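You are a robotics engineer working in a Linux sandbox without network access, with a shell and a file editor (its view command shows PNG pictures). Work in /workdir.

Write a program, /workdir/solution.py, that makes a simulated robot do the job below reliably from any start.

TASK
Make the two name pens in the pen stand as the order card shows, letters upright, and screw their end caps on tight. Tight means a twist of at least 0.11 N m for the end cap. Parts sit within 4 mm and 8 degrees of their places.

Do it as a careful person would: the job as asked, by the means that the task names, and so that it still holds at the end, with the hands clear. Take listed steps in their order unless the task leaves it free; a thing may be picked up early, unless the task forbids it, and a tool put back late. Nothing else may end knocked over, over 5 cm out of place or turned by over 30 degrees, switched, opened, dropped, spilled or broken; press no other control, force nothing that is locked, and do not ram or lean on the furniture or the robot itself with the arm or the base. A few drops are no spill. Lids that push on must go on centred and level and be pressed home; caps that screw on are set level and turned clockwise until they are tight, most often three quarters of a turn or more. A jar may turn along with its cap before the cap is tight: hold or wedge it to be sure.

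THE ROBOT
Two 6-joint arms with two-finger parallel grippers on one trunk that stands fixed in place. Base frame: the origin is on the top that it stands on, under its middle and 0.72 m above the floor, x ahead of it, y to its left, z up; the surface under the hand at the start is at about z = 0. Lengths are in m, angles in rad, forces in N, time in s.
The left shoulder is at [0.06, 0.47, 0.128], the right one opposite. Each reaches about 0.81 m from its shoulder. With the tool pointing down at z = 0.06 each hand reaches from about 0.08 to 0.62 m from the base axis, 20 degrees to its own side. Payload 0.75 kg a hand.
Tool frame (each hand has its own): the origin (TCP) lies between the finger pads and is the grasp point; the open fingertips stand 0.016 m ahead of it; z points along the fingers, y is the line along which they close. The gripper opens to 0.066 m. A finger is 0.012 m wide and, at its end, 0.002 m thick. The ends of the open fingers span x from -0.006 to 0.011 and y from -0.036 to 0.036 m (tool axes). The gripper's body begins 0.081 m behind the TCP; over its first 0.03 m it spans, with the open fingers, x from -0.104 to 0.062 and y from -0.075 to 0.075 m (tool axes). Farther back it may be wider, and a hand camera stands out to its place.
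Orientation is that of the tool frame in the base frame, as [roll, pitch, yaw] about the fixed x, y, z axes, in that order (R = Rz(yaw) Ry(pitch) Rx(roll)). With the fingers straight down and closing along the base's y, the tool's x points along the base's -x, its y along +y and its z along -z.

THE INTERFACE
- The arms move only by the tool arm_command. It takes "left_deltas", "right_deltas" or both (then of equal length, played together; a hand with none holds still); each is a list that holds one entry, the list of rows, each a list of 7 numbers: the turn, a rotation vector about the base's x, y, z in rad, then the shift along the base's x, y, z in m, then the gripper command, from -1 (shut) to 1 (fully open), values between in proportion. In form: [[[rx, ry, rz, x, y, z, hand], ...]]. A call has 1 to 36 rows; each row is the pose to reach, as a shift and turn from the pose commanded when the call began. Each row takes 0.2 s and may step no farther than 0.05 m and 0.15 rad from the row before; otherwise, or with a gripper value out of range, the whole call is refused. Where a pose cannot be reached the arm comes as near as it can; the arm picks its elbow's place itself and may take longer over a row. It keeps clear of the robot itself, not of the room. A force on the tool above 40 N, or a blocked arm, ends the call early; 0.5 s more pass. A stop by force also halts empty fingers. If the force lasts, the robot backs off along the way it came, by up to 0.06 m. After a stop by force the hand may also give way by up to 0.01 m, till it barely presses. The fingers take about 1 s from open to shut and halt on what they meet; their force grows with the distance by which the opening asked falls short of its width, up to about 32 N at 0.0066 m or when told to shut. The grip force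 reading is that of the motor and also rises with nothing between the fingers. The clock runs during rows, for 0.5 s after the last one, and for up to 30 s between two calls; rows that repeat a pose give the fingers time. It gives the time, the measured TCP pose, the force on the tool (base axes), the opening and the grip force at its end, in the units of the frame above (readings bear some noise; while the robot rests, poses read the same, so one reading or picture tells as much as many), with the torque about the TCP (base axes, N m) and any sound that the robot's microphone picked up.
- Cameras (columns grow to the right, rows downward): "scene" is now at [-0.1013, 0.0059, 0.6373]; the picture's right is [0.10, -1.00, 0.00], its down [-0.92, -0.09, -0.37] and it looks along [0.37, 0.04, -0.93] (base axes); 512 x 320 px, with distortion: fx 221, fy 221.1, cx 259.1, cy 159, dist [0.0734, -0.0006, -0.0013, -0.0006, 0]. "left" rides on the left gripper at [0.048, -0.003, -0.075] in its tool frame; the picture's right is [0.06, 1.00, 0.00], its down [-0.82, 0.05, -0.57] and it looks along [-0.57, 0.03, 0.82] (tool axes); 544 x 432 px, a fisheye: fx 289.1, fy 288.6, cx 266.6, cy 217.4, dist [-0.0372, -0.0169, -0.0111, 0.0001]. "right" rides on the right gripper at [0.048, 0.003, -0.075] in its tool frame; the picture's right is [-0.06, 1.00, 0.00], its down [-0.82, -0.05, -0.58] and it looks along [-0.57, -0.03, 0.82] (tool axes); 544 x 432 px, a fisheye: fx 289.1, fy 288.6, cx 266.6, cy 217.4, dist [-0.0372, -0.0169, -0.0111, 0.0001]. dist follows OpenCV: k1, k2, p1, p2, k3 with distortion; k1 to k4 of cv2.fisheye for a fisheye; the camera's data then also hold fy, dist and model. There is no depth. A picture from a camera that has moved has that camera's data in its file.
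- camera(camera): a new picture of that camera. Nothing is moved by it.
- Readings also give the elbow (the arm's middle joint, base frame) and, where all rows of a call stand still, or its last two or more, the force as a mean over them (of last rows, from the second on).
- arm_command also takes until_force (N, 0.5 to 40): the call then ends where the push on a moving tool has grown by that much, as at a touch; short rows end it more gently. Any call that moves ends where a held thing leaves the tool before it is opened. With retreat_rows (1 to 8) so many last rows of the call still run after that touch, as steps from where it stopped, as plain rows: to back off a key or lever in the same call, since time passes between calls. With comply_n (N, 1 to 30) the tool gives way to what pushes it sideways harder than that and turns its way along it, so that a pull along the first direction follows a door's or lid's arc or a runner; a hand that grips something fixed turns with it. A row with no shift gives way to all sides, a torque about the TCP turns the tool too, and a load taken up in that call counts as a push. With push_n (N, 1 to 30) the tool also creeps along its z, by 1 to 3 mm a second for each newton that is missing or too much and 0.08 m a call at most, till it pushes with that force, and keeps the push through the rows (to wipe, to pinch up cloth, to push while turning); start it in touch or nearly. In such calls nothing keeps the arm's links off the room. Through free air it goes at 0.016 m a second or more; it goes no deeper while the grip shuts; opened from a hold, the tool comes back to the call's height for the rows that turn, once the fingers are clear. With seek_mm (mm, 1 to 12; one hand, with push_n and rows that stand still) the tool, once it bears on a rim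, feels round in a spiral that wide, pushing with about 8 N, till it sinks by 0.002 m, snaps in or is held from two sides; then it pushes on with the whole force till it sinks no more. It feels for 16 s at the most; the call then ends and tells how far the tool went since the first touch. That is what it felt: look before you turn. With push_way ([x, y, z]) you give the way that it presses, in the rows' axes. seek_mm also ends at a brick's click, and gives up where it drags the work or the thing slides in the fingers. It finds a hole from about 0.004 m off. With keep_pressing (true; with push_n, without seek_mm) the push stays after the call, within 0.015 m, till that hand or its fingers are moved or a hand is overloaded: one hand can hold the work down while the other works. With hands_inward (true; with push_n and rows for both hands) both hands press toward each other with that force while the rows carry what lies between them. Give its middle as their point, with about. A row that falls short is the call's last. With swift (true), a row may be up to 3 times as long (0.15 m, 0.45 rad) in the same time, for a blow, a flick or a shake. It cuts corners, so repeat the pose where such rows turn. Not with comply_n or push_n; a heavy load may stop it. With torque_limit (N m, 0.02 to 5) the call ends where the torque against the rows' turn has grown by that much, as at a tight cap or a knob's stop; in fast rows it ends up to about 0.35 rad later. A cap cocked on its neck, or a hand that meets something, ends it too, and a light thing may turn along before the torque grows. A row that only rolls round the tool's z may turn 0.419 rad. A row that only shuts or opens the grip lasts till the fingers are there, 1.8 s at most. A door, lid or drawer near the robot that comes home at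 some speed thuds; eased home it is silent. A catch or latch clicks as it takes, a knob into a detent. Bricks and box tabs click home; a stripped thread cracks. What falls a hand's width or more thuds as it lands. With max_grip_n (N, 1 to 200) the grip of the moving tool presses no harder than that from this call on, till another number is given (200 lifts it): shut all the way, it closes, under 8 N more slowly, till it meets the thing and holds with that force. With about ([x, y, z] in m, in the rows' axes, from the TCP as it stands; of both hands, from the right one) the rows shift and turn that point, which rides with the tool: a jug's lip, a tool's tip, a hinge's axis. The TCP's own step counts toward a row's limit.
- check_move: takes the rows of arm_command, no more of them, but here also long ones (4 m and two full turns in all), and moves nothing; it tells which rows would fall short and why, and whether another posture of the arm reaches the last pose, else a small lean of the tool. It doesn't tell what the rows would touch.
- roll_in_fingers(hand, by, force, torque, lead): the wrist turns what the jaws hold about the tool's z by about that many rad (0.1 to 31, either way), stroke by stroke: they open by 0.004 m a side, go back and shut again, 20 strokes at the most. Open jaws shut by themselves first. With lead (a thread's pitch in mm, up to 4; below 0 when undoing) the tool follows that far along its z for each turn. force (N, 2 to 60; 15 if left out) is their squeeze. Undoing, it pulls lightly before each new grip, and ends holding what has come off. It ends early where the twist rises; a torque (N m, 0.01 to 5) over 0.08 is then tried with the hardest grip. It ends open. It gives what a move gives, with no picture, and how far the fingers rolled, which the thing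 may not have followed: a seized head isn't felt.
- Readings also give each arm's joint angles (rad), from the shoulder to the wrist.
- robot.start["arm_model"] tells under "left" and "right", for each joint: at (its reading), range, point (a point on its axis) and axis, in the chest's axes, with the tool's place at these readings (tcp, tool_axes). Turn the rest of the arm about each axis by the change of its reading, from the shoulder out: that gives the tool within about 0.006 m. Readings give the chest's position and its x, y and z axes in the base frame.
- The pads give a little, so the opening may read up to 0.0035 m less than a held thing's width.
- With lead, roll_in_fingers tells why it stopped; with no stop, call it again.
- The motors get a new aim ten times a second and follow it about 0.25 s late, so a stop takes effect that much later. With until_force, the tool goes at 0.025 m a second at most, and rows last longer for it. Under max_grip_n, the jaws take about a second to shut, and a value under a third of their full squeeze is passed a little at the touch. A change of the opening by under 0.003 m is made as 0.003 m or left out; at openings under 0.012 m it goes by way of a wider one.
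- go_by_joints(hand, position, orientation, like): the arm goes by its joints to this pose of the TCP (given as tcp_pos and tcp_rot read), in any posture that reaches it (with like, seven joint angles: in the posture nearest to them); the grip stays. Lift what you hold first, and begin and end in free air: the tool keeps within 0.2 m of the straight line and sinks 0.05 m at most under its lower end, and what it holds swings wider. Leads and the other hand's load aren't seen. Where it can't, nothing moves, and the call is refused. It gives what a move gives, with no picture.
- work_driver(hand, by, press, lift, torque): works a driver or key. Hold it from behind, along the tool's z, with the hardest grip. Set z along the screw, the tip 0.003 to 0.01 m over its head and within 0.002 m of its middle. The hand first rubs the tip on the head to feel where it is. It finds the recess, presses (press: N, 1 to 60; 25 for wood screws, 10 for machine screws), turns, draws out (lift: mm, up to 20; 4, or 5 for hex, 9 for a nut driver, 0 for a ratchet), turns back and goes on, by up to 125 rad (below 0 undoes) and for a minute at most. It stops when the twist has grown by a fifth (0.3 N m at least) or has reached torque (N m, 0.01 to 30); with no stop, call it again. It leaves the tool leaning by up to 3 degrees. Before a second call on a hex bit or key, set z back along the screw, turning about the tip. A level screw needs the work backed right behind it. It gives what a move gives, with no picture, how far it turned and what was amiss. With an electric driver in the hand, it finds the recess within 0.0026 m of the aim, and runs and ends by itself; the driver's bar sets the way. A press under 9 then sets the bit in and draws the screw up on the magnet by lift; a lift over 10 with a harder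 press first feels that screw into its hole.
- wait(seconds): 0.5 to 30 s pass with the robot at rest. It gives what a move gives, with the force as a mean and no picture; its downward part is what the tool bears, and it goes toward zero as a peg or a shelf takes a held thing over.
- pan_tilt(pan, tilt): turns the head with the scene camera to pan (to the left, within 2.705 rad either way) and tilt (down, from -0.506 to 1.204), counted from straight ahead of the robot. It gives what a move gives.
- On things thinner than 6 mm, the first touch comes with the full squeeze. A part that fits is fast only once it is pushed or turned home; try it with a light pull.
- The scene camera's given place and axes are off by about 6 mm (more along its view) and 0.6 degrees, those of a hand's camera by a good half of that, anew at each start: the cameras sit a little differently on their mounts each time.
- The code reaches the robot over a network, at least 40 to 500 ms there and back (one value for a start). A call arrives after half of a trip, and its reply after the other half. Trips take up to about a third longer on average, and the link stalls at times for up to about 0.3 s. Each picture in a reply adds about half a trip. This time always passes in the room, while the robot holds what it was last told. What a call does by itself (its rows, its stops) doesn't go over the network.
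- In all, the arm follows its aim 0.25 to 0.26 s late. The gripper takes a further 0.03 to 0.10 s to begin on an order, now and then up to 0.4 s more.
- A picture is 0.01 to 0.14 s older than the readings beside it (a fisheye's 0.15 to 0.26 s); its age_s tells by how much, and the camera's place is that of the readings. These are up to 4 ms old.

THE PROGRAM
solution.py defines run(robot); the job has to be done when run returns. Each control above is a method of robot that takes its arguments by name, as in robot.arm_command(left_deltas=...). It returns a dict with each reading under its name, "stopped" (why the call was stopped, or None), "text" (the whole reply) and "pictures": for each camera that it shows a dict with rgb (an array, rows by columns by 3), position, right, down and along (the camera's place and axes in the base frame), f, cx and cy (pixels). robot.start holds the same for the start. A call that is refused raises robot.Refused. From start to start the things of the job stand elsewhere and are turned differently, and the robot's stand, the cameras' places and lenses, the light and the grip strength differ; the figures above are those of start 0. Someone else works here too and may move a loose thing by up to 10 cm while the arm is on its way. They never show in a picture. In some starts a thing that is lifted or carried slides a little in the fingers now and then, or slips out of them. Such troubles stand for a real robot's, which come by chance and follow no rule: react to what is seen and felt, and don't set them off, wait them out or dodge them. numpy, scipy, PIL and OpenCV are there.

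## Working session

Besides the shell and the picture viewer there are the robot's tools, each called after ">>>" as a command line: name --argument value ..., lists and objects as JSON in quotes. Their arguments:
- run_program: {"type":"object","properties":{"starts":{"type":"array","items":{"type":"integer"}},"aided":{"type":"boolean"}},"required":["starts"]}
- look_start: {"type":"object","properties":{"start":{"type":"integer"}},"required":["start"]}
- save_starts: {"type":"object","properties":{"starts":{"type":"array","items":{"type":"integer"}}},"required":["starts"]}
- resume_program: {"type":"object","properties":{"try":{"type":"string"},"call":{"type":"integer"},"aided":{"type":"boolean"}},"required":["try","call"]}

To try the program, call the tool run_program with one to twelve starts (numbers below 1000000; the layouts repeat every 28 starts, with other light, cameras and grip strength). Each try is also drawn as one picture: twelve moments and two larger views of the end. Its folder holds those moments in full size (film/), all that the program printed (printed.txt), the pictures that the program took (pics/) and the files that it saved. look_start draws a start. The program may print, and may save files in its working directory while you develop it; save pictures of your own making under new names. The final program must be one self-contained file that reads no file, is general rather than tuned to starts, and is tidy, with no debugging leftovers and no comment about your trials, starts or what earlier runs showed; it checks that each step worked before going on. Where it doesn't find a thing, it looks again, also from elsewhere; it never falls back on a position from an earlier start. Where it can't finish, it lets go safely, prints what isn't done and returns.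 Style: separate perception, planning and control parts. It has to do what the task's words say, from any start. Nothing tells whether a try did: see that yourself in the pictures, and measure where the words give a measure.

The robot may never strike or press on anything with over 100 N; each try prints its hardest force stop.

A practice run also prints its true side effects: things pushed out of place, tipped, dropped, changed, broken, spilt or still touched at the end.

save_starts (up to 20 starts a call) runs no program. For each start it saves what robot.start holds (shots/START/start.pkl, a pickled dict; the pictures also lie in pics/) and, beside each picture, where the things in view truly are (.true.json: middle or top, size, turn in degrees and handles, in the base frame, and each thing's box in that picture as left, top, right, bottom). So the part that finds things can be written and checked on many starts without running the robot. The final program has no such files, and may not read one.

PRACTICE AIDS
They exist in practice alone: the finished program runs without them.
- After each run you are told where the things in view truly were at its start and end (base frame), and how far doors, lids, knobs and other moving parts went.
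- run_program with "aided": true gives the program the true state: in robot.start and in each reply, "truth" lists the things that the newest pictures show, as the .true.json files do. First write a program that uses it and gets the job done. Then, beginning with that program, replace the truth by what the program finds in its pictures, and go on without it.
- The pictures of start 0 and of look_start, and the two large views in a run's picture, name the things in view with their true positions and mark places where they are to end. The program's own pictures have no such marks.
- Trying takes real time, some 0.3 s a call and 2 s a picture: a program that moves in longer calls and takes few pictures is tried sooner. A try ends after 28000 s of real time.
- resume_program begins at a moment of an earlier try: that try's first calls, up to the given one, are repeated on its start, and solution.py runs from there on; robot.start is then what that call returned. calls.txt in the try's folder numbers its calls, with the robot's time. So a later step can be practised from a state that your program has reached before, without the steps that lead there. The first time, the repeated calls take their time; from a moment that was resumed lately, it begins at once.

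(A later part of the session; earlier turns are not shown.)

View /workdir/v/a.png

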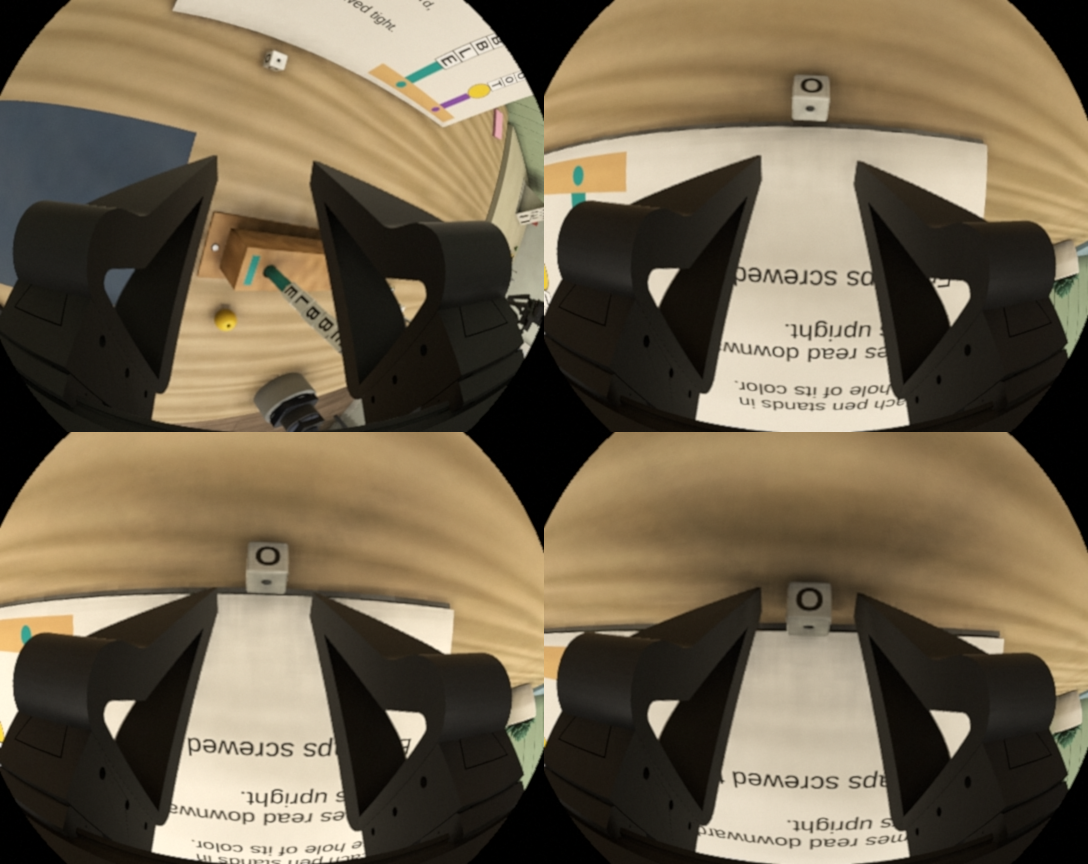

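```bash
cd /workdir && cat src/48_bench.py src/20_camera.py src/25_parts.py; cat mk.sh final.sh rep.sh; cat dev.py | head -120
```

```text
# ---- What is known about the bench

PEN_BELOW, PEN_ABOVE = 0.045, 0.145    # from the middle of the barrel to the nib and to the rod's tip
ROD_TOP, ROD_LENGTH = 0.194, 0.109     # of a pen that stands in its hole


@dataclass(eq=False)
class Part:
    kind: Kind
    position: np.ndarray
    frame: np.ndarray = field(default_factory=lambda: np.eye(3))
    letters: np.ndarray = field(default_factory=lambda: np.zeros(len(LETTERS)))    # evidence for each
    weight: float = 0.0
    sighted: list = field(default_factory=list)    # (view, place)

    def balls(self):
        if self.kind not in PENS:
            return np.array([[*self.position, (0.66 if self.kind is CUBE else 0.52) * self.kind.width]])
        along = [self.position + self.frame[:, 2] * z for z in (0.006 - PEN_BELOW, 0.032, PEN_ABOVE)]
        return np.vstack([balls_along(along[0], along[1], 0.007), balls_along(along[1], along[2], 0.003)])


class Bench:
    """The fixed things, the parts that lie loose, and what is on the pens that stand."""

    def __init__(self, arms, post_top):
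        self.bases = [arm.kin.shoulder * [1, 1, 0] for arm in arms]
        self.post_top = post_top
        self.holes = self.card = None
        self.parts = []
        self.stacks, self.finished = {}, []
        self.order = list(PENS)

    def stand_frame(self):
        return axis_turn(2, heading(self.holes[TEAL] - self.holes[PURPLE]) - np.pi / 2)

    def space(self, extra_balls=(), without=()):
        """The obstacles, but for some parts or standing pens."""
        columns = [[0, 0, 0.054, 0.045], [0, 0, 0.045, 0.065], [0, 0, 0.036, 0.115]]
        boxes = [(np.array([0.78, 0, 0.5]), np.eye(3), np.array([0.15, 1.0, 0.5]))]
        for base in self.bases:
            columns += [[*base[:2], 0.108, 0.012], [*base[:2], 0.07, 0.086], [*base[:2], 0.058, 0.18]]
            boxes.append((base + [-0.13, 0, 0], np.eye(3), np.array([0.075, 0.065, 0.058])))
        if self.card is not None:
            axes = axis_turn(2, self.card[1]) @ axis_turn(1, 0.17)
            half = np.array([0.06, CARD_WIDTH / 2 + 0.01, CARD_HEIGHT / 2 + 0.02])
            boxes.append((self.card[0] + axes @ [half[0] - 0.005, 0, CARD_HEIGHT / 2], axes, half))
        if self.holes is not None:
            middle = (self.holes[TEAL] + self.holes[PURPLE]) / 2 * [1, 1, 0]
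            boxes += [(middle, self.stand_frame(), half) for half in STAND_BOXES]
        for pen, stack in self.stacks.items():
            if pen not in without:
                columns += [[*self.holes[pen][:2], 0.007, ROD_TOP + 0.002]]
                columns += [[*self.holes[pen][:2], 0.014, self.stack_top(pen)]] if stack else []
        balls = [balls_along([0, 0, 0.11], self.post_top, 0.034), [[*self.post_top, 0.08]], *extra_balls]
        balls += [part.balls() for part in self.parts if part not in without]
        return Space(np.vstack(balls), np.array(columns), boxes)

    def lacks(self, kind):
        """How many parts of this kind are neither in their places nor on the map."""
        placed = [*self.stacks, *(kind_of(item) for stack in self.stacks.values() for item in stack)]
        return wanted(kind) - placed.count(kind) - sum(part.kind is kind for part in self.parts)

    def stack_top(self, pen):
        return ROD_TOP - ROD_LENGTH + sum(kind_of(item).height for item in self.stacks[pen])

    def letter_of(self, cube):
        """The letter of a cube on the map, when the letters still needed are shared out best."""
        cubes = [part for part in self.parts if part.kind is CUBE]
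        needed = [item for pen in PENS for item in ORDER[pen][len(self.stacks.get(pen, [])):] if isinstance(item, str)]
        columns = [LETTERS.index(letter) for letter in needed]
        evidence = np.array([part.letters[columns] - part.letters.max() for part in cubes])
        return {cubes[row]: needed[column] for row, column in zip(*linear_sum_assignment(-evidence))}.get(cube)

    def item_of(self, part):
        """What the order calls a part on the map."""
        return self.letter_of(part) if part.kind is CUBE else part.kind

    def offers(self, item):
        """The parts on the map that are this entry of the order."""
        return [part for part in self.parts if self.item_of(part) == item]

    def pen_of(self, part):
        """The pen that a part belongs to; None for a cap."""
        return next((pen for pen in PENS if self.item_of(part) in (pen, *ORDER[pen])), None)

    def foreseen(self, pens, parts):
        """The bench as it would be with these pens threaded and these parts loose."""
        bench = copy.copy(self)
        bench.stacks, bench.parts = {pen: ORDER[pen] for pen in pens}, parts
        return bench

    def fixtures(self):
        """The obstacles that are no loose parts."""
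        return self.space(without=self.parts)

    def sightings(self, view):
        """The view's sightings that lie on the open table, in free sight."""
        found, space = sightings(view), self.fixtures()
        if not found:
            return []
        places = np.array([place for _, place in found])
        lines = places[:, None] + np.linspace(0.003, 0.3, 50)[:, None] * unit(view.position - places)[:, None]
        reach = np.linalg.norm(view.position - places, axis=1)[:, None] > np.linspace(0.003, 0.3, 50)
        free = space.gaps(lines, np.where(reach, -0.003, -1.0)) > 0
        free &= (space.gaps(places[:, None], 0.002) > 0) & (places[:, 0] > -0.14) & (np.abs(places[:, 1]) < 0.66)
        return [sighting for sighting, is_free in zip(found, free) if is_free]


def kind_of(item):
    """The kind of an entry of the order."""
    return CUBE if isinstance(item, str) else item


def trust(pixel_size):
    """The weight of one sighting."""
    return 1 / (1 + (pixel_size / 0.001) ** 2)


def gather(bench, views, gate=0.012):
    """Parts from the sightings that agree between views, the best attested first."""
    found = [(spot, place, view) for view in views for spot, place in bench.sightings(view)]
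    parts = []
    for kind in KINDS:
        own = [entry for entry in found if entry[0].kind is kind]
        places = np.array([place for _, place, _ in own]).reshape(-1, 3)
        pixels = np.array([view.pixel_size(place) for _, place, view in own])
        weights = trust(pixels)
        near = cdist(places, places) < gate + 2 * np.maximum.outer(pixels, pixels)
        while weights.any():
            members = near[np.argmax(near @ weights * (weights > 0))] & (weights > 0)
            position = np.average(places[members], 0, weights[members])
            sighted = [(own[i][2], places[i]) for i in np.flatnonzero(members)]
            parts.append(Part(kind, position, weight=weights[members].sum(), sighted=sighted))
            weights[members] = 0
    return sorted(parts, key=lambda part: -part.weight)


def wanted(kind):
    """How many parts of this kind the order takes."""
    return 1 if kind in PENS else 2 if kind is CAP else sum(kind_of(item) is kind for items in ORDER.values() for item in items)


def locate(view, part, reach):
    """The pose of a part on the table, as one close picture shows it."""
    if part.kind is CUBE:
        return fit_cube(view, part.position, reach)
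    if part.kind in PENS:
        freedom = shifts(X * reach, Y * reach) + turns(UP * 0.12)
        return fit_outline([view], BARREL, part.position, part.frame, freedom, part.kind.colour)
    shape, colour = (CAP_TOP, None) if part.kind is CAP else (part.kind.shape, part.kind.colour)
    fit = search_outline([view], shape, part.position, reach, 0.0, colour)
    return Fit(fit.position, part.frame, fit.score)


def pen_frame(yaw):
    """The frame of a pen that lies with its rod toward this heading."""
    return axis_turn(2, yaw) @ axis_turn(1, np.pi / 2)


def find_pen_heading(part):
    """Where the rod points, from all views that sighted the barrel."""
    yaws, scores = np.radians(np.arange(0, 360, 1.5)), 0
    along, across = level(yaws)[:, None], level(yaws + np.pi / 2)[:, None]
    for view, place in part.sighted:
        def covered(offset):
            colours = view.sample(place + np.linspace(0.045, 0.14, 30)[:, None] * along + offset * across)
            return 1 - np.maximum(BARE_WOOD(colours), MAT(colours))
        rod = (covered(0) - np.maximum(covered(-0.007), covered(0.007))).clip(0).mean(1)
        barrel = part.kind.colour(view.sample(place + np.linspace(-0.028, 0.028, 12)[:, None] * along)).mean(1)
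        scores += (rod + 2 * barrel) / view.pixel_size(place)
    return yaws[np.argmax(scores)]


def refine(part):
    """Settle the pose of a gathered part, and read it; sightings in which its shape does not show lose weight."""
    if part.kind in PENS:
        part.frame = pen_frame(find_pen_heading(part))
    fits = [(view, locate(view, Part(part.kind, place, part.frame), 0.004))
            for view, place in part.sighted if view.pixel_size(place) < 0.0016]
    fits = [(view, fit) for view, fit in fits if fit.score > part.kind.least_score]
    pixels = np.array([view.pixel_size(part.position) for view, _ in fits])
    part.weight, part.sighted = 0.2 * part.weight + 0.8 * trust(pixels).sum(), []
    if not fits:
        return
    part.position = np.average([fit.position for _, fit in fits], 0, pixels ** -2)
    if part.kind is CUBE:
        part.frame = axis_turn(2, np.angle(pixels ** -2 @ np.exp([4j * square_heading(fit.frame) for _, fit in fits])) / 4)
        part.letters = sum(read_cube(view, fit.position, part.frame)[2] for view, fit in fits)


def overlap(a, b):
    balls_a, balls_b = a.balls(), b.balls()
    return (cdist(balls_a[:, :3], balls_b[:, :3]) - balls_a[:, 3:] - balls_b[:, 3]).min() < 0


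def add_parts(bench, views, least_weight=0.0):
    """Enter the parts that these views show and that the bench still lacks, the best attested first."""
    parts = [part for part in gather(bench, views) if part.weight > 0.3 and bench.lacks(part.kind)]
    for part in parts:
        refine(part)
    for part in sorted(parts, key=lambda part: (part.kind is CAP, -part.weight)):
        if part.weight > least_weight and bench.lacks(part.kind) and not any(overlap(part, other) for other in bench.parts):
            bench.parts.append(part)


# ============================================================================
# Perception
# ============================================================================

WOOD = np.array([190.0, 160.0, 110.0])


class View:
    """A picture with its lens and its place in the room; gain makes the table's colour WOOD."""

    def __init__(self, data, gain=1.0, arm=None, q=None):
        self.rgb = (np.asarray(data["rgb"])[..., :3] * gain).astype(np.float32)
        self.focal = np.array([data["f"], data.get("fy", data["f"])])
        self.middle = np.array([data["cx"], data["cy"]])
        self.dist = np.array(data.get("dist", np.zeros(5)), float)
        self.fisheye = data.get("model") == "fisheye"
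        self.position, self.frame = given_place(data)
        self.arm, self.q = arm, q
        self.update()

    def update(self):
        """Take over the newest calibration of the arm that carries the camera."""
        if self.arm is not None:
            self.position, self.frame = self.arm.camera_pose(self.q)

    def pixels(self, local):
        """Pixels of points given in the camera's axes."""
        x, y, z, k = local[..., 0], local[..., 1], local[..., 2], self.dist
        if self.fisheye:
            across = np.maximum(np.hypot(x, y), 1e-12)
            angle = np.arctan2(across, z)
            t = np.minimum(angle, 1.15) ** 2
            scale = angle * (1 + t * (k[0] + t * (k[1] + t * (k[2] + t * k[3])))) / across
            x, y = x * scale, y * scale
        else:
            a, b = x / np.maximum(z, 1e-3), y / np.maximum(z, 1e-3)
            r = np.minimum(a * a + b * b, 4.0)
            scale = 1 + r * (k[0] + r * (k[1] + r * k[4]))
            x = a * scale + 2 * k[2] * a * b + k[3] * (r + 2 * a * a)
            y = b * scale + 2 * k[3] * a * b + k[2] * (r + 2 * b * b)
        return np.stack([x, y], -1) * self.focal + self.middle

    def directions(self, pixels):
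        """Inverse of pixels: unit vectors in the camera's axes."""
        aim = (np.asarray(pixels, float) - self.middle) / self.focal
        flat = aim.copy()
        for _ in range(16):
            if self.fisheye:
                angle = np.linalg.norm(flat, axis=-1, keepdims=True)
                local = np.concatenate([flat * np.sinc(angle / np.pi), np.cos(angle)], -1)
            else:
                local = np.concatenate([flat, np.ones_like(flat[..., :1])], -1)
            flat += 0.7 * (aim - (self.pixels(local) - self.middle) / self.focal)
        return unit(local)

    def project(self, points):
        return self.pixels((np.asarray(points) - self.position) @ self.frame)

    def toward(self, points):
        return unit((np.asarray(points) - self.position) @ self.frame)

    def at_height(self, directions, z):
        """Where lines of sight, given in the camera's axes, come down to this height."""
        rays = directions @ self.frame.T
        return self.position + rays * (z - self.position[2]) / np.minimum(rays[..., 2:], -1e-3)

    def pixel_size(self, point):
        return np.linalg.norm(point - self.position, axis=-1) / self.focal[0]

    def holds(self, pixels, border):
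        inside = ((pixels > border) & (pixels < np.array(self.rgb.shape[1::-1]) - border)).all(-1)
        return inside & (np.linalg.norm(pixels - self.middle, axis=-1) < (self.focal[0] - border if self.fisheye else np.inf))

    def frames(self, points, border=6):
        return self.holds(self.project(points), border)

    def sample(self, points):
        """The colours at a grid of points in the room."""
        pixels = self.project(points).astype(np.float32)
        return cv2.remap(self.rgb, pixels[..., 0], pixels[..., 1], cv2.INTER_CUBIC, borderMode=cv2.BORDER_REPLICATE)

    @cached_property
    def spots(self):
        return find_spots(self)


def given_place(picture):
    axes = np.array([picture["right"], picture["down"], picture["along"]]).T
    return np.array(picture["position"], float), Rotation.from_matrix(axes).as_matrix()


def grid(centre, down, right, rows, columns):
    """Points centre + rows * down + columns * right, laid out as a picture."""
    return centre + np.multiply.outer(rows, down)[:, None] + np.multiply.outer(columns, right)


def white_balance(picture):
    view = View(picture)
    table = grid(np.zeros(3), X, Y, np.linspace(0, 0.5, 40), np.linspace(-0.5, 0.5, 70))
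    colours = view.sample(table)[view.frames(table)]
    red, green, blue = colours.T
    wood = colours[(red > 0.97 * green) & (green > 1.08 * blue) & (red > 80)]
    return WOOD / np.median(wood, 0) if len(wood) > 20 else np.ones(3)


# ---- The parts, and how they look


def tones(rgb):
    """Brightness, greenness and blueness on a log scale; all are zero for bare wood."""
    logs = np.log((np.maximum(rgb, 0) + 10) / (WOOD + 10))
    return logs.mean(-1), logs[..., 1] - logs[..., 0], logs[..., 2] - logs[..., 0]


def colour_range(light=(-9, 9), green=(-9, 9), blue=(-9, 9)):
    """A function that tells, from 0 to 1, whether colours lie within these tones."""
    def likeness(rgb):
        inside = [np.minimum(tone - low, high - tone) for tone, (low, high) in zip(tones(rgb), (light, green, blue))]
        return np.clip(0.5 + np.min(inside, 0) / 0.16, 0, 1)
    return likeness


def turned_shape(profile, sides=24):
    """Corner points of a body of revolution, from (radius, height) pairs in mm."""
    ring = level(np.arange(sides) * 2 * np.pi / sides)
    return 1e-3 * np.vstack([ring * radius + UP * height for radius, height in profile])


def round_bead_shape(radius, height):
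    return turned_shape([(np.sqrt(radius ** 2 - z ** 2), z) for z in np.linspace(-height / 2, height / 2, 11)])


@dataclass(frozen=True, eq=False)
class Kind:
    """A sort of part. Its frame lies in the middle of what is gripped, z up along the hole or rod."""
    name: str
    width: float
    height: float
    shape: np.ndarray
    colour: object
    lengths: tuple    # least and greatest extents of its patch of colour in a picture
    breadths: tuple
    least_score: float    # of a fit that can be believed


WHITE = colour_range(light=(-0.5, 9), green=(0.0, 0.32), blue=(0.23, 0.54))
GREY = colour_range(light=(-0.9, 9), green=(0.0, 0.32), blue=(0.18, 0.54))
DARK = colour_range(light=(-9, -0.75))
BARE_WOOD = colour_range(light=(-0.75, 0.4), green=(-0.14, 0.14), blue=(-0.3, 0.22))
MAT = colour_range(light=(-1.0, -0.15), green=(0.1, 0.4), blue=(0.48, 0.9))
BARREL = turned_shape([(5.9, -32), (5.9, 32)])
CAP_TOP = turned_shape([(5.1, 6.6), (2.8, 7.1)])    # the only clear outline on a cap, which mirrors its surroundings

CUBE = Kind("letter bead", 0.015, 0.015, 0.0075 * np.array(list(itertools.product((-1, 1), repeat=3))),
            WHITE, (0.0135, 0.029), (0.011, 0.024), 0.72)
PINK = Kind("pink bead", 0.018, 0.014, round_bead_shape(9, 14),
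            colour_range(light=(-1.2, 9), green=(-0.9, -0.17), blue=(-0.22, 0.3)), (0.013, 0.024), (0.010, 0.022), 0.3)
YELLOW = Kind("yellow bead", 0.026, 0.022, round_bead_shape(13, 22),
              colour_range(light=(-1.3, 9), green=(-0.2, 0.2), blue=(-9, -0.45)), (0.019, 0.033), (0.016, 0.031), 0.3)
CAP = Kind("end cap", 0.014, 0.014, turned_shape([(6.7, -7), (6.7, 3), (6.1, 5), (4.8, 6.4), (2.8, 7)]),
           GREY, (0.006, 0.0165), (0.004, 0.014), 0.42)
TEAL = Kind("teal pen", 0.011, 0.064, BARREL, colour_range(green=(0.42, 9), blue=(0.45, 9)), (0.042, 0.078), (0.006, 0.02), 0.4)
PURPLE = Kind("purple pen", 0.011, 0.064, BARREL, colour_range(light=(-1.2, 9), green=(-9, -0.03), blue=(0.28, 9)),
              (0.042, 0.078), (0.006, 0.02), 0.4)
PENS = (TEAL, PURPLE)
KINDS = (CUBE, PINK, YELLOW, CAP, TEAL, PURPLE)

# What the order card shows on each pen, from the barrel up; a letter stands for its bead.
ORDER = {TEAL: [*"ELBBEP", PINK], PURPLE: [YELLOW, *"TOOS", YELLOW]}


def resting_height(kind):
    return (kind.width if kind in PENS else kind.height) / 2


@dataclass
class Spot:
    """A patch of a part's colour, in the camera's axes; sizes are angles."""
    kind: Kind
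    direction: np.ndarray
    length: float
    breadth: float
    on_table: float    # the share of its surroundings that is bare table


def colour_mask(kind, rgb):
    """Where a picture has this kind's colour; for letter beads, dull white counts only in patches near bright white."""
    mask = (kind.colour(rgb) > 0.5).astype(np.uint8)
    if kind is CUBE:
        bright = (tones(rgb)[0] > 0.1).astype(np.uint8)
        patches = cv2.morphologyEx(mask, cv2.MORPH_OPEN, np.ones((3, 3), np.uint8))
        mask &= cv2.dilate(bright, np.ones((31, 31), np.uint8)) & (bright | patches)
    return mask


def measure_spot(view, kind, corners, table):
    """The spot within these corner pixels; table tells for each pixel whether it shows bare table."""
    rays = view.directions(corners)
    ahead = unit(rays.mean(0))
    sideways = unit(np.cross(Y, ahead))
    axes = np.array([sideways, np.cross(ahead, sideways)])
    m = cv2.moments(cv2.convexHull((1000 * rays @ axes.T / (rays @ ahead)[:, None]).astype(np.float32)))
    spreads, ways = np.linalg.eigh(np.array([[m["mu20"], m["mu11"]], [m["mu11"], m["mu02"]]]) / m["m00"])
    breadth, length = np.sqrt(14 * spreads) / 1000
    middle = np.array([m["m10"], m["m01"]]) / m["m00"] / 1000
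    radii = 0.5 * np.array([breadth, length]) + 0.5 * breadth + 0.008
    ring = middle + (level(np.arange(24) / 24 * 2 * np.pi)[:, :2] * radii) @ ways.T
    around = ndimage.map_coordinates(table, view.pixels(ahead + ring @ axes).T[::-1], order=0, mode="nearest")
    return Spot(kind, unit(ahead + middle @ axes), length, breadth, around.mean())


def find_spots(view):
    smooth = cv2.GaussianBlur(view.rgb, (0, 0), 0.6)
    table, spots = np.maximum(BARE_WOOD(smooth), MAT(smooth)), []
    for kind in KINDS:
        for contour in cv2.findContours(colour_mask(kind, smooth), cv2.RETR_LIST, cv2.CHAIN_APPROX_SIMPLE)[0]:
            if 0.5 <= -cv2.contourArea(contour, oriented=True) < 20000:
                corners = (cv2.convexHull(contour) + [[0.5, 0], [0, 0.5], [-0.5, 0], [0, -0.5]]).reshape(-1, 2)
                if view.holds(corners, 2).all():
                    spots.append(measure_spot(view, kind, corners, table))
    return spots


def sightings(view, slack=0.0):
    """(spot, place on the table) for the spots that have the size of their kind there."""
    found = []
    for spot in view.spots:
        kind = spot.kind
        place = view.at_height(spot.direction, 0.0135 if kind in (CUBE, CAP) else resting_height(kind))
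        place[2] = resting_height(kind)
        distance = np.linalg.norm(place - view.position)
        loose = 1 + slack + 50 * view.pixel_size(place)
        fits = all(low / loose < size * distance < high * loose
                   for size, (low, high) in ((spot.length, kind.lengths), (spot.breadth, kind.breadths)))
        if fits and distance < 1.0 and spot.on_table > (0.7 if kind is CAP else 0.4):
            found.append((spot, place))
    return found
#!/bin/bash
# usage: mk.sh ['python line']  -> solution.py (development build)
(cat src/*.py dev.py; echo "$1") > solution.py; python3 -m py_compile solution.py; python3 -m pyflakes solution.py 2>/dev/null | grep -i undefined
#!/bin/bash
cat src/*.py | grep -v '^\s*note(' > solution.py; python3 -m py_compile solution.py
#!/bin/bash
# summary of runs: step durations in calls, troubles, retries
for d in runs/$1*; do echo "== $d"; awk '
$2=="=====" {n=0}
$2=="tip"||$2=="no"{ if(++n>1) r=r" "$1}
$2=="barrel"{b++}
$2=="aside"{a++}
$2=="STOP" && !/torque grew/ {print "  " substr($0,1,160)}
$2=="SOUND" {print "  " substr($0,1,160)}
$2=="first"{f++}
END{print "  retried dips:" r " barrel looks " b " aside " a " cap starts " f}' $d/log.txt; done


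# ---- development helpers
import pickle, os, sys, time, traceback, copy
np.set_printoptions(precision=1, suppress=True, linewidth=200)
def short(r):
    return ' | '.join(l for l in r['text'].split('\n') if not l.startswith(('left_','right_','chest','head','t:')) and 'joints allow' not in l)
class DEV: n=0; t=0; shop=None; pics=0; log=None; truth=None
def note(*a):
    if DEV.log is None: DEV.log=open('log.txt','w',buffering=1)
    print(DEV.n,*[x.round(3).tolist() if isinstance(x,np.ndarray) and a[0]=='plan' else x for x in a],file=DEV.log)
class Spy:
    def __init__(s,robot): s.r=robot; s.start=robot.start; s.Refused=robot.Refused
    def __getattr__(s,name):
        def f(**k):
            r=getattr(s.r,name)(**k); DEV.n+=1; DEV.t=r.get('t',DEV.t)
            if r.get('stopped') or 'sound' in r['text'].lower(): note('STOP' if r.get('stopped') else 'SOUND',short(r)[:230])
            if 'torque_limit' in k: note('torque',np.array(r[[x for x in k if x.endswith('deltas')][0].split('_')[0]+'_torque'])*100)
            if name=='camera':
                fr=sys._getframe(2); os.makedirs('looks',exist_ok=True); p=dict(r['pictures'][k['camera']]); p['rgb']=cv2.imencode('.png',np.asarray(p['rgb']))[1]
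                pickle.dump(dict(camera=k['camera'],picture=p,tag=fr.f_code.co_name,state=state_of(DEV.shop),truth=r.get('truth')),open('looks/%04d_%s_%s.pkl'%(DEV.n,fr.f_code.co_name,k['camera']),'wb'))
            return r
        return f
KN={k.name:k for k in KINDS}
def state_of(w):
    b=w.bench; nm=lambda i:i if isinstance(i,str) else i.name
    return copy.deepcopy(dict(n=DEV.n,head=w.head.errors,card=b.card,holes=b.holes and {k.name:v for k,v in b.holes.items()},stacks={k.name:[nm(i) for i in v] for k,v in b.stacks.items()},
      order=[k.name for k in b.order],finished=[k.name for k in b.finished],parts=[(p.kind.name,p.position,p.frame,p.letters) for p in b.parts],
      arms=[dict(errors=a.kin.errors,q=a.q,opening=a.opening,command=a.command,grip=a.grip,hold=a.hold and {**vars(a.hold),'kind':a.hold.kind.name,'origin':None}) for a in w.arms]))
def restore(w,s):
    b=w.bench; w.head.errors=s['head']; b.card=s['card']; b.holes=s['holes'] and {KN[k]:v for k,v in s['holes'].items()}; b.stacks={KN[k]:[KN.get(i,i) for i in v] for k,v in s['stacks'].items()}
    b.order=[KN[k] for k in s.get('order',[k.name for k in PENS])]; b.finished=[KN[k] for k in s.get('finished',[])]
    b.parts=[Part(KN[k],*r) for k,*r in s['parts']]
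    for a,d in zip(w.arms,s['arms']):
        a.kin.set_errors(d['errors']); a.q,a.opening,a.command,a.grip=d['q'],d['opening'],d['command'],d['grip']; a.hold=d['hold'] and Hold(KN[d['hold']['kind']],d['hold']['point'],d['hold']['turn'])
def save(name,im): cv2.imwrite(name+'.png',np.ascontiguousarray(im[...,::-1]).clip(0,255).astype(np.uint8))
RESUME=None; LIMIT=99
_Workshop,_advance,_run,_make_room=Workshop,advance,run,make_room
class Enough(BaseException): pass
def mark(shop,*a):
    pickle.dump(state_of(shop),open('state_%d.pkl'%DEV.n,'wb')); note('=====',*a,'t %.0f'%DEV.t)
def advance(shop,pen):
    global LIMIT
    mark(shop,pen.name,name_of((missing(shop.bench,pen)+['tighten'])[0]))
    LIMIT-=1
    if LIMIT<0: raise Enough
    return _advance(shop,pen)
def make_room(shop):
    if shop.bench.stacks: return
    mark(shop,'room',shop.bench.order[0].name,len(shop.bench.parts)); _make_room(shop)
_print=print
def print(*a,**k):
    if 'file' not in k: note('PRINT',*a); a=(DEV.n,*a)
    _print(*a,**k)
def run(robot):
    global Workshop
    spy=Spy(robot); t=time.time()
    if RESUME: spy.start=pickle.load(open('/workdir/runs/%s/start.pkl'%RESUME[0],'rb'))
    pickle.dump(spy.start,open('start.pkl','wb')); w=DEV.shop=_Workshop(spy); Workshop=lambda r:w
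    if RESUME:
        restore(w,pickle.load(open('/workdir/runs/%s/state_%d.pkl'%RESUME,'rb'))); DEV.n=RESUME[1]; w.survey=lambda:None
        if w.bench.stacks: globals()['choose_order']=lambda arms,b:b.order
    try: _run(spy)
    except Enough: pass
    except Exception: note(traceback.format_exc()); print("\n".join(l for l in traceback.format_exc().split("\n") if "~~" not in l and "^^" not in l)[-500:])
    print('calls',DEV.n,'t',DEV.t,'real %.0f'%(time.time()-t))
_step=Arm.step
def step_spy(self,step):
    q=self.q.copy(); _step(self,step)
    if DEV.steps is None: DEV.steps=open('steps.txt','w',buffering=1)
    print(DEV.n,self.side[0],sys._getframe(1).f_code.co_name,'q',' '.join('%.2f'%x for x in q),'ask',' '.join('%5.1f'%x for x in step*1e3),'got',' '.join('%5.1f'%x for x in (self.q-q)*1e3),file=DEV.steps)
DEV.steps=None; Arm.step=step_spy
_play=Arm.play; DEV.plays=None
def play_spy(self,commands,**o):
    q=self.q.copy(); c=self.known_command().copy(); _play(self,commands,**o)
    if DEV.plays is None: DEV.plays=open('plays.pkl','wb',buffering=0)
    pickle.dump((DEV.n,self.side,sys._getframe(2).f_code.co_name,q,c,np.array(commands),self.q.copy(),self.hold is not None),DEV.plays)
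Arm.play=play_spy
```

```bash
cd /workdir && cat src/80_job.py src/70_workshop.py; cat runs/063_start77/pics/762_left.json; cat t_v.py; cat t_top2.py
```

```text
# ---- The job

ATTEMPTS = 6


def name_of(item):
    return f"letter bead {item}" if isinstance(item, str) else item.name


def fetch(shop, pen, item):
    """Get a part of this sort into a hand, held so that it can go onto the pen; gives that arm."""
    for _ in range(4):
        if not shop.bench.offers(item):
            shop.search(kind_of(item))
        plans = [(shop.planner(pen, part).plan(shop.rng), part) for part in shop.bench.offers(item)]
        if not plans:
            raise Trouble(f"no {name_of(item)} is to be found")
        plan, part = min(plans, key=lambda entry: entry[0].cost)
        if not np.isfinite(plan.cost):
            shop.bench.parts.remove(part)    # it may have been mistaken, so the next attempt searches anew
            raise Trouble(f"no hand can bring the {name_of(item)} to its place")
        note("plan", name_of(item), plan.arm.side, "%.1f" % plan.cost, part.position, plan.direct)
        pick(shop, plan.arm, part, plan.tool, item)
        if plan.direct and grips_well(plan.arm, part.kind):
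            return plan.arm
        set_aside(shop, plan.arm, pen)
    raise Trouble(f"the {name_of(item)} does not come within reach")


def make_room(shop):
    """Move the parts that could hardly be taken once the pens stand."""
    for part in list(shop.bench.parts):
        pen = shop.bench.pen_of(part) or shop.bench.order[-1]
        plan = shop.planner(pen, part).plan_ahead(shop.rng)
        if plan:
            note("plan", "room for", part.kind.name, plan.arm.side, "%.1f" % plan.cost, part.position)
            pick(shop, plan.arm, part, plan.tool)
            set_aside(shop, plan.arm, pen)


def missing(bench, pen):
    """What is still to go to a pen's place in the stand, in order."""
    return [pen, *ORDER[pen], CAP][len(bench.stacks[pen]) + 1 if pen in bench.stacks else 0:]


def advance(shop, pen):
    """Do the next step on a pen."""
    item = next(iter(missing(shop.bench, pen)), None)
    if item is None:
        screw(shop, min(shop.arms, key=lambda arm: shop.planner(pen).for_screwing(arm, CAP_HOLD)[0]), pen)
    elif item is pen:
        stand_pen(shop, fetch(shop, pen, item), pen)
    elif item is CAP:
        screw(shop, fetch(shop, pen, item), pen)
    else:
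        thread(shop, fetch(shop, pen, item), pen, item)


def recover(shop, pen, trouble):
    """Get both hands free and clear, and look for what has gone missing."""
    lost = trouble if isinstance(trouble, Lost) else None
    for arm in shop.arms:
        if arm.hold:
            arm.set_opening(0.0)
            if not still_holds(arm):
                lost, arm.hold = Lost(arm.hold.kind, arm.pose()[0] * [1, 1, 0]), None
        if not arm.hold and arm.grip == -1:
            arm.set_opening(max(arm.opening + 0.012, 0.03))
    for arm in shop.arms:
        arm.leave()
    for arm in shop.arms:
        if arm.hold:
            set_aside(shop, arm, pen)
    if lost:
        shop.search(lost.kind, lost.place)


def persist(shop, pen, step):
    """Try a step until it works, with a recovery after each failure; tells whether it did."""
    trouble = None
    for _ in range(ATTEMPTS):
        try:
            if trouble or any(arm.hold for arm in shop.arms):
                recover(shop, pen, trouble)
            step()
            return True
        except Trouble as new_trouble:
            trouble = new_trouble
            print(f"Trouble with the {pen.name}: {trouble}")
    with suppress(Trouble):
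        recover(shop, pen, None)
    return False


def assemble(shop):
    bench = shop.bench
    bench.order = choose_order(shop.arms, bench)
    persist(shop, bench.order[0], lambda: make_room(shop))
    for pen in bench.order:
        while pen not in bench.finished and persist(shop, pen, lambda: advance(shop, pen)):
            pass


def run(robot):
    shop = Workshop(robot)
    try:
        shop.survey()
        assemble(shop)
    except Trouble as trouble:
        print(f"Cannot go on: {trouble}")
    for arm in shop.arms:
        with suppress(Trouble):
            shop.park(arm)
    for pen in PENS:
        if pen not in shop.bench.finished:
            print(f"Not done on the {pen.name}:", ", ".join([*map(name_of, missing(shop.bench, pen)), "tightening the cap"]))


class Workshop:
    """Both arms and the head at the bench: safe travel, looking around, keeping track of the parts."""

    def __init__(self, robot):
        self.rng = np.random.default_rng(1)
        self.arms = left, right = [Arm(robot, side, robot.start) for side in SIDES]
        left.partner, right.partner = right, left
        self.head = Head(robot, robot.start)
        self.first_view = self.head.view_of(robot.start["pictures"]["scene"])
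        self.bench = Bench(self.arms, self.first_view.position + [-0.06, 0, -0.04])

    def space(self, arm, extra_balls=(), without=()):
        return self.bench.space([arm.partner.whole_balls(), *extra_balls], without)

    def planner(self, pen, part=None):
        return Planner(self.arms, self.bench, pen, part)

    def travel(self, arm, q, margin=0.025):
        if arm.kin.room(q) < -0.08:
            raise Trouble(f"the {arm.side} arm cannot reach there")
        for share in (1.0, 0.6, 0.3):
            route = find_route(arm.kin, arm.hand(), self.space(arm), arm.q, q, self.rng, share * margin)
            if route is not None:
                break
        else:
            raise Trouble(f"no free way for the {arm.side} arm")
        arm.follow(route[1:], 0.7 if arm.hold else 0.85, rest=0)
        arm.set_command(arm.command)
        arm.bias = arm.drag = np.zeros(6)

    def reach(self, arm, position, frame):
        self.travel(arm, arm.kin.joints(position, frame))

    def enter(self, arm, position, frame):
        """Go to the free pose from which some close work starts, and note it as the way out."""
        self.reach(arm, position, frame)
        arm.way_out = position, frame

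    def park(self, arm, margin=0.03):
        q = park_posture(arm.kin)
        if np.abs(q - arm.q).max() > 0.1:
            self.travel(arm, q, margin)

    def table_cells(self):
        cells = grid(np.zeros(3), X, Y, np.arange(-0.05, 0.56, 0.05), np.arange(-0.58, 0.6, 0.05)).reshape(-1, 3)
        return cells[self.bench.fixtures().gaps(cells[:, None] + 0.02 * UP, 0.0) > 0.01]

    def tour(self, arm, marks, cells, count, margin):
        """Pictures of these cells of the table from several sides."""
        self.park(arm.partner, margin)
        views = []
        for q in survey_postures(arm, self.space(arm), marks, cells, self.rng, count):
            with suppress(Trouble):
                self.travel(arm, q, margin)
                views.append(arm.look())
        return views

    def overview(self):
        """A picture from the head that shows the stand and, if it can be had, the card."""
        views = [self.head.look()]
        for pan, tilt in ((0.0, 1.2), (0.0, 1.0), (0.3, 1.1), (-0.3, 1.1)):
            if find_stand(views[-1]) and find_card(views[-1]):
                break
            self.head.turn(pan, tilt)
            views.append(self.head.look())
        for view in reversed(views):
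            if find_stand(view):
                return view
        raise Trouble("the pen stand is not to be seen")

    def survey(self):
        """Find the fixed things, calibrate the arms, and map the parts."""
        bench = self.bench
        bench.card = find_card(self.first_view)
        for arm in self.arms:
            self.park(arm, 0.05)
        overviews = [self.first_view, self.overview()]
        bench.card, bench.holes = find_card(overviews[1]) or bench.card, find_stand(overviews[1])
        marks = np.array([part.position for part in gather(bench, overviews) if part.kind in MARK_KINDS])
        cells, views = self.table_cells(), []
        for arm in self.arms:
            views += self.tour(arm, marks, cells[cells[:, 1] * np.sign(arm.kin.shoulder[1]) > -0.05], 12, 0.06)
        calibrate(self.arms, self.head, bench, overviews, views)
        bench.card, bench.holes = find_card(overviews[1]) or bench.card, find_stand(overviews[1]) or bench.holes
        for pen, hole in bench.holes.items():
            near = [view for view in views
                    if in_sight(view.arm, view.q[None], hole[None]).all() and view.pixel_size(hole) < 0.0014]
            bench.holes[pen] = refine_hole(near + overviews[1:], hole, [0.005 * X, 0.005 * Y, 0.001 * UP])
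        add_parts(bench, views + overviews[1:])

    def search(self, kind, near=None):
        """Look for the parts that the map lacks: first around a place, then all over the table."""
        cells = self.table_cells()
        tours = [(arm, cells[cells[:, 1] * np.sign(arm.kin.shoulder[1]) > -0.05], 8) for arm in self.arms]
        if near is not None:
            nearest = min(self.arms, key=lambda arm: np.linalg.norm(arm.kin.shoulder - near))
            distances = np.linalg.norm(cells - near, axis=1)
            tours.insert(0, (nearest, cells[distances < max(0.14, distances.min() + 0.05)], 3))
        views = []
        for arm, region, count in tours:
            if not self.bench.lacks(kind):
                return
            views += self.tour(arm, region, region, count, 0.05)
            add_parts(self.bench, views, least_weight=0.55)
        add_parts(self.bench, views)
{"position": [0.3721, 0.1817, 0.053], "right": [-0.1459, 0.9885, -0.0412], "down": [0.361, 0.092, 0.928], "along": [0.9211, 0.1206, -0.3702], "f": 289.1, "cx": 266.6, "cy": 217.4, "fy": 288.6, "dist": [-0.0372, -0.0169, -0.0111, 0.0001], "model": "fisheye", "age_s": 0.192}from off import *
# usage: t_v.py half run:n,n,n ...
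ims=[]; half=float(sys.argv[1])
for arg in sys.argv[2:]:
  run,ns=arg.split(':')
  for n in ns.split(','):
   for name,w,v,r in looks(run,'%04d*'%int(n)):
    b=w.bench; a=v.arm; tcp=a.pose()[0]
    if half==0: im=v.rgb.copy(); cv2.putText(im,name,(2,12),0,.42,(255,255,0)); ims.append(im); continue
    if 'inspect' in name: c=min(b.parts,key=lambda p:np.linalg.norm((p.position-tcp)[:2])).position
    elif 'check' in name or 'pick' in name or 'aside' in name: c=a.point(a.hold.point)
    else:
        pen=min(b.holes,key=lambda p:np.linalg.norm((b.holes[p]-tcp)[:2])); c=b.holes[pen]*[1,1,0]+((b.stack_top(pen)+.194)/2 if pen in b.stacks else .06)*UP
    ims.append(crop(v,c,half,240,[],run[-2:]+' '+name))
sheet(ims,5 if half else 2)
from off import *
def top_templates():
    u=np.arange(-26,27)*.0004; g=grid(np.zeros(3),X,Y,u,u); out=[]
    for yaw in np.radians(np.arange(0,90,5)):
        l=g@axis_turn(2,yaw); e=np.abs(l[...,:2]).max(-1); r=np.linalg.norm(l,axis=-1)
        out.append((np.clip((.0073-e)/.0008+.5,0,1)-1.3*np.clip((.0018-r)/.0008+.5,0,1)).astype(np.float32))
    return out
TT=top_templates()
def peak(s):
    i,j=np.unravel_index(s[1:-1,1:-1].argmax(),s[1:-1,1:-1].shape); i+=1;j+=1
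    f=lambda a,b,c:np.clip(.5*(a-c)/min(a-2*b+c,-1e-9),-1,1)
    return s[i,j],np.array([i+f(*s[i-1:i+2,j]),j+f(*s[i,j-1:j+2])])-(np.array(s.shape)-1)/2
def top(v,p,reach=.008):
    n=26+int(reach/.0004); u=np.arange(-n,n+1)*.0004; im=np.sqrt(v.sample(grid(p+UP*.0075,X,Y,u,u))[...,2].clip(0))
    r=[peak(cv2.matchTemplate(im,t,cv2.TM_CCOEFF_NORMED)) for t in TT]; k=np.argmax([a for a,b in r])
    return r[k][0],p+np.append(r[k][1]*.0004,0),k*5
if __name__=='__main__':
  for run in ['038_start3','038_start12']:
    s=int(run.split('start')[1]); w,scenes,views,calls=calibrated(run); parts=gather(w.bench,views)
    for t in [t for t in truth(s) if t['name']=='letter bead']:
        p=min([p for p in parts if p.kind is CUBE],key=lambda p:np.linalg.norm(p.position-t['centre'])); o=[]
        for v in views:
            if v.pixel_size(p.position)<.0012 and any(np.linalg.norm(pl-p.position)<.006 for sp,pl in sightings(v)):
                sc,q,y=top(v,p.position); o.append('%.2f(%.1f,%.1f)%d'%(sc,*(q-p.position)[:2]*1e3,wrap(y-t['yaw'],90)))
        print(' '.join(o))
```

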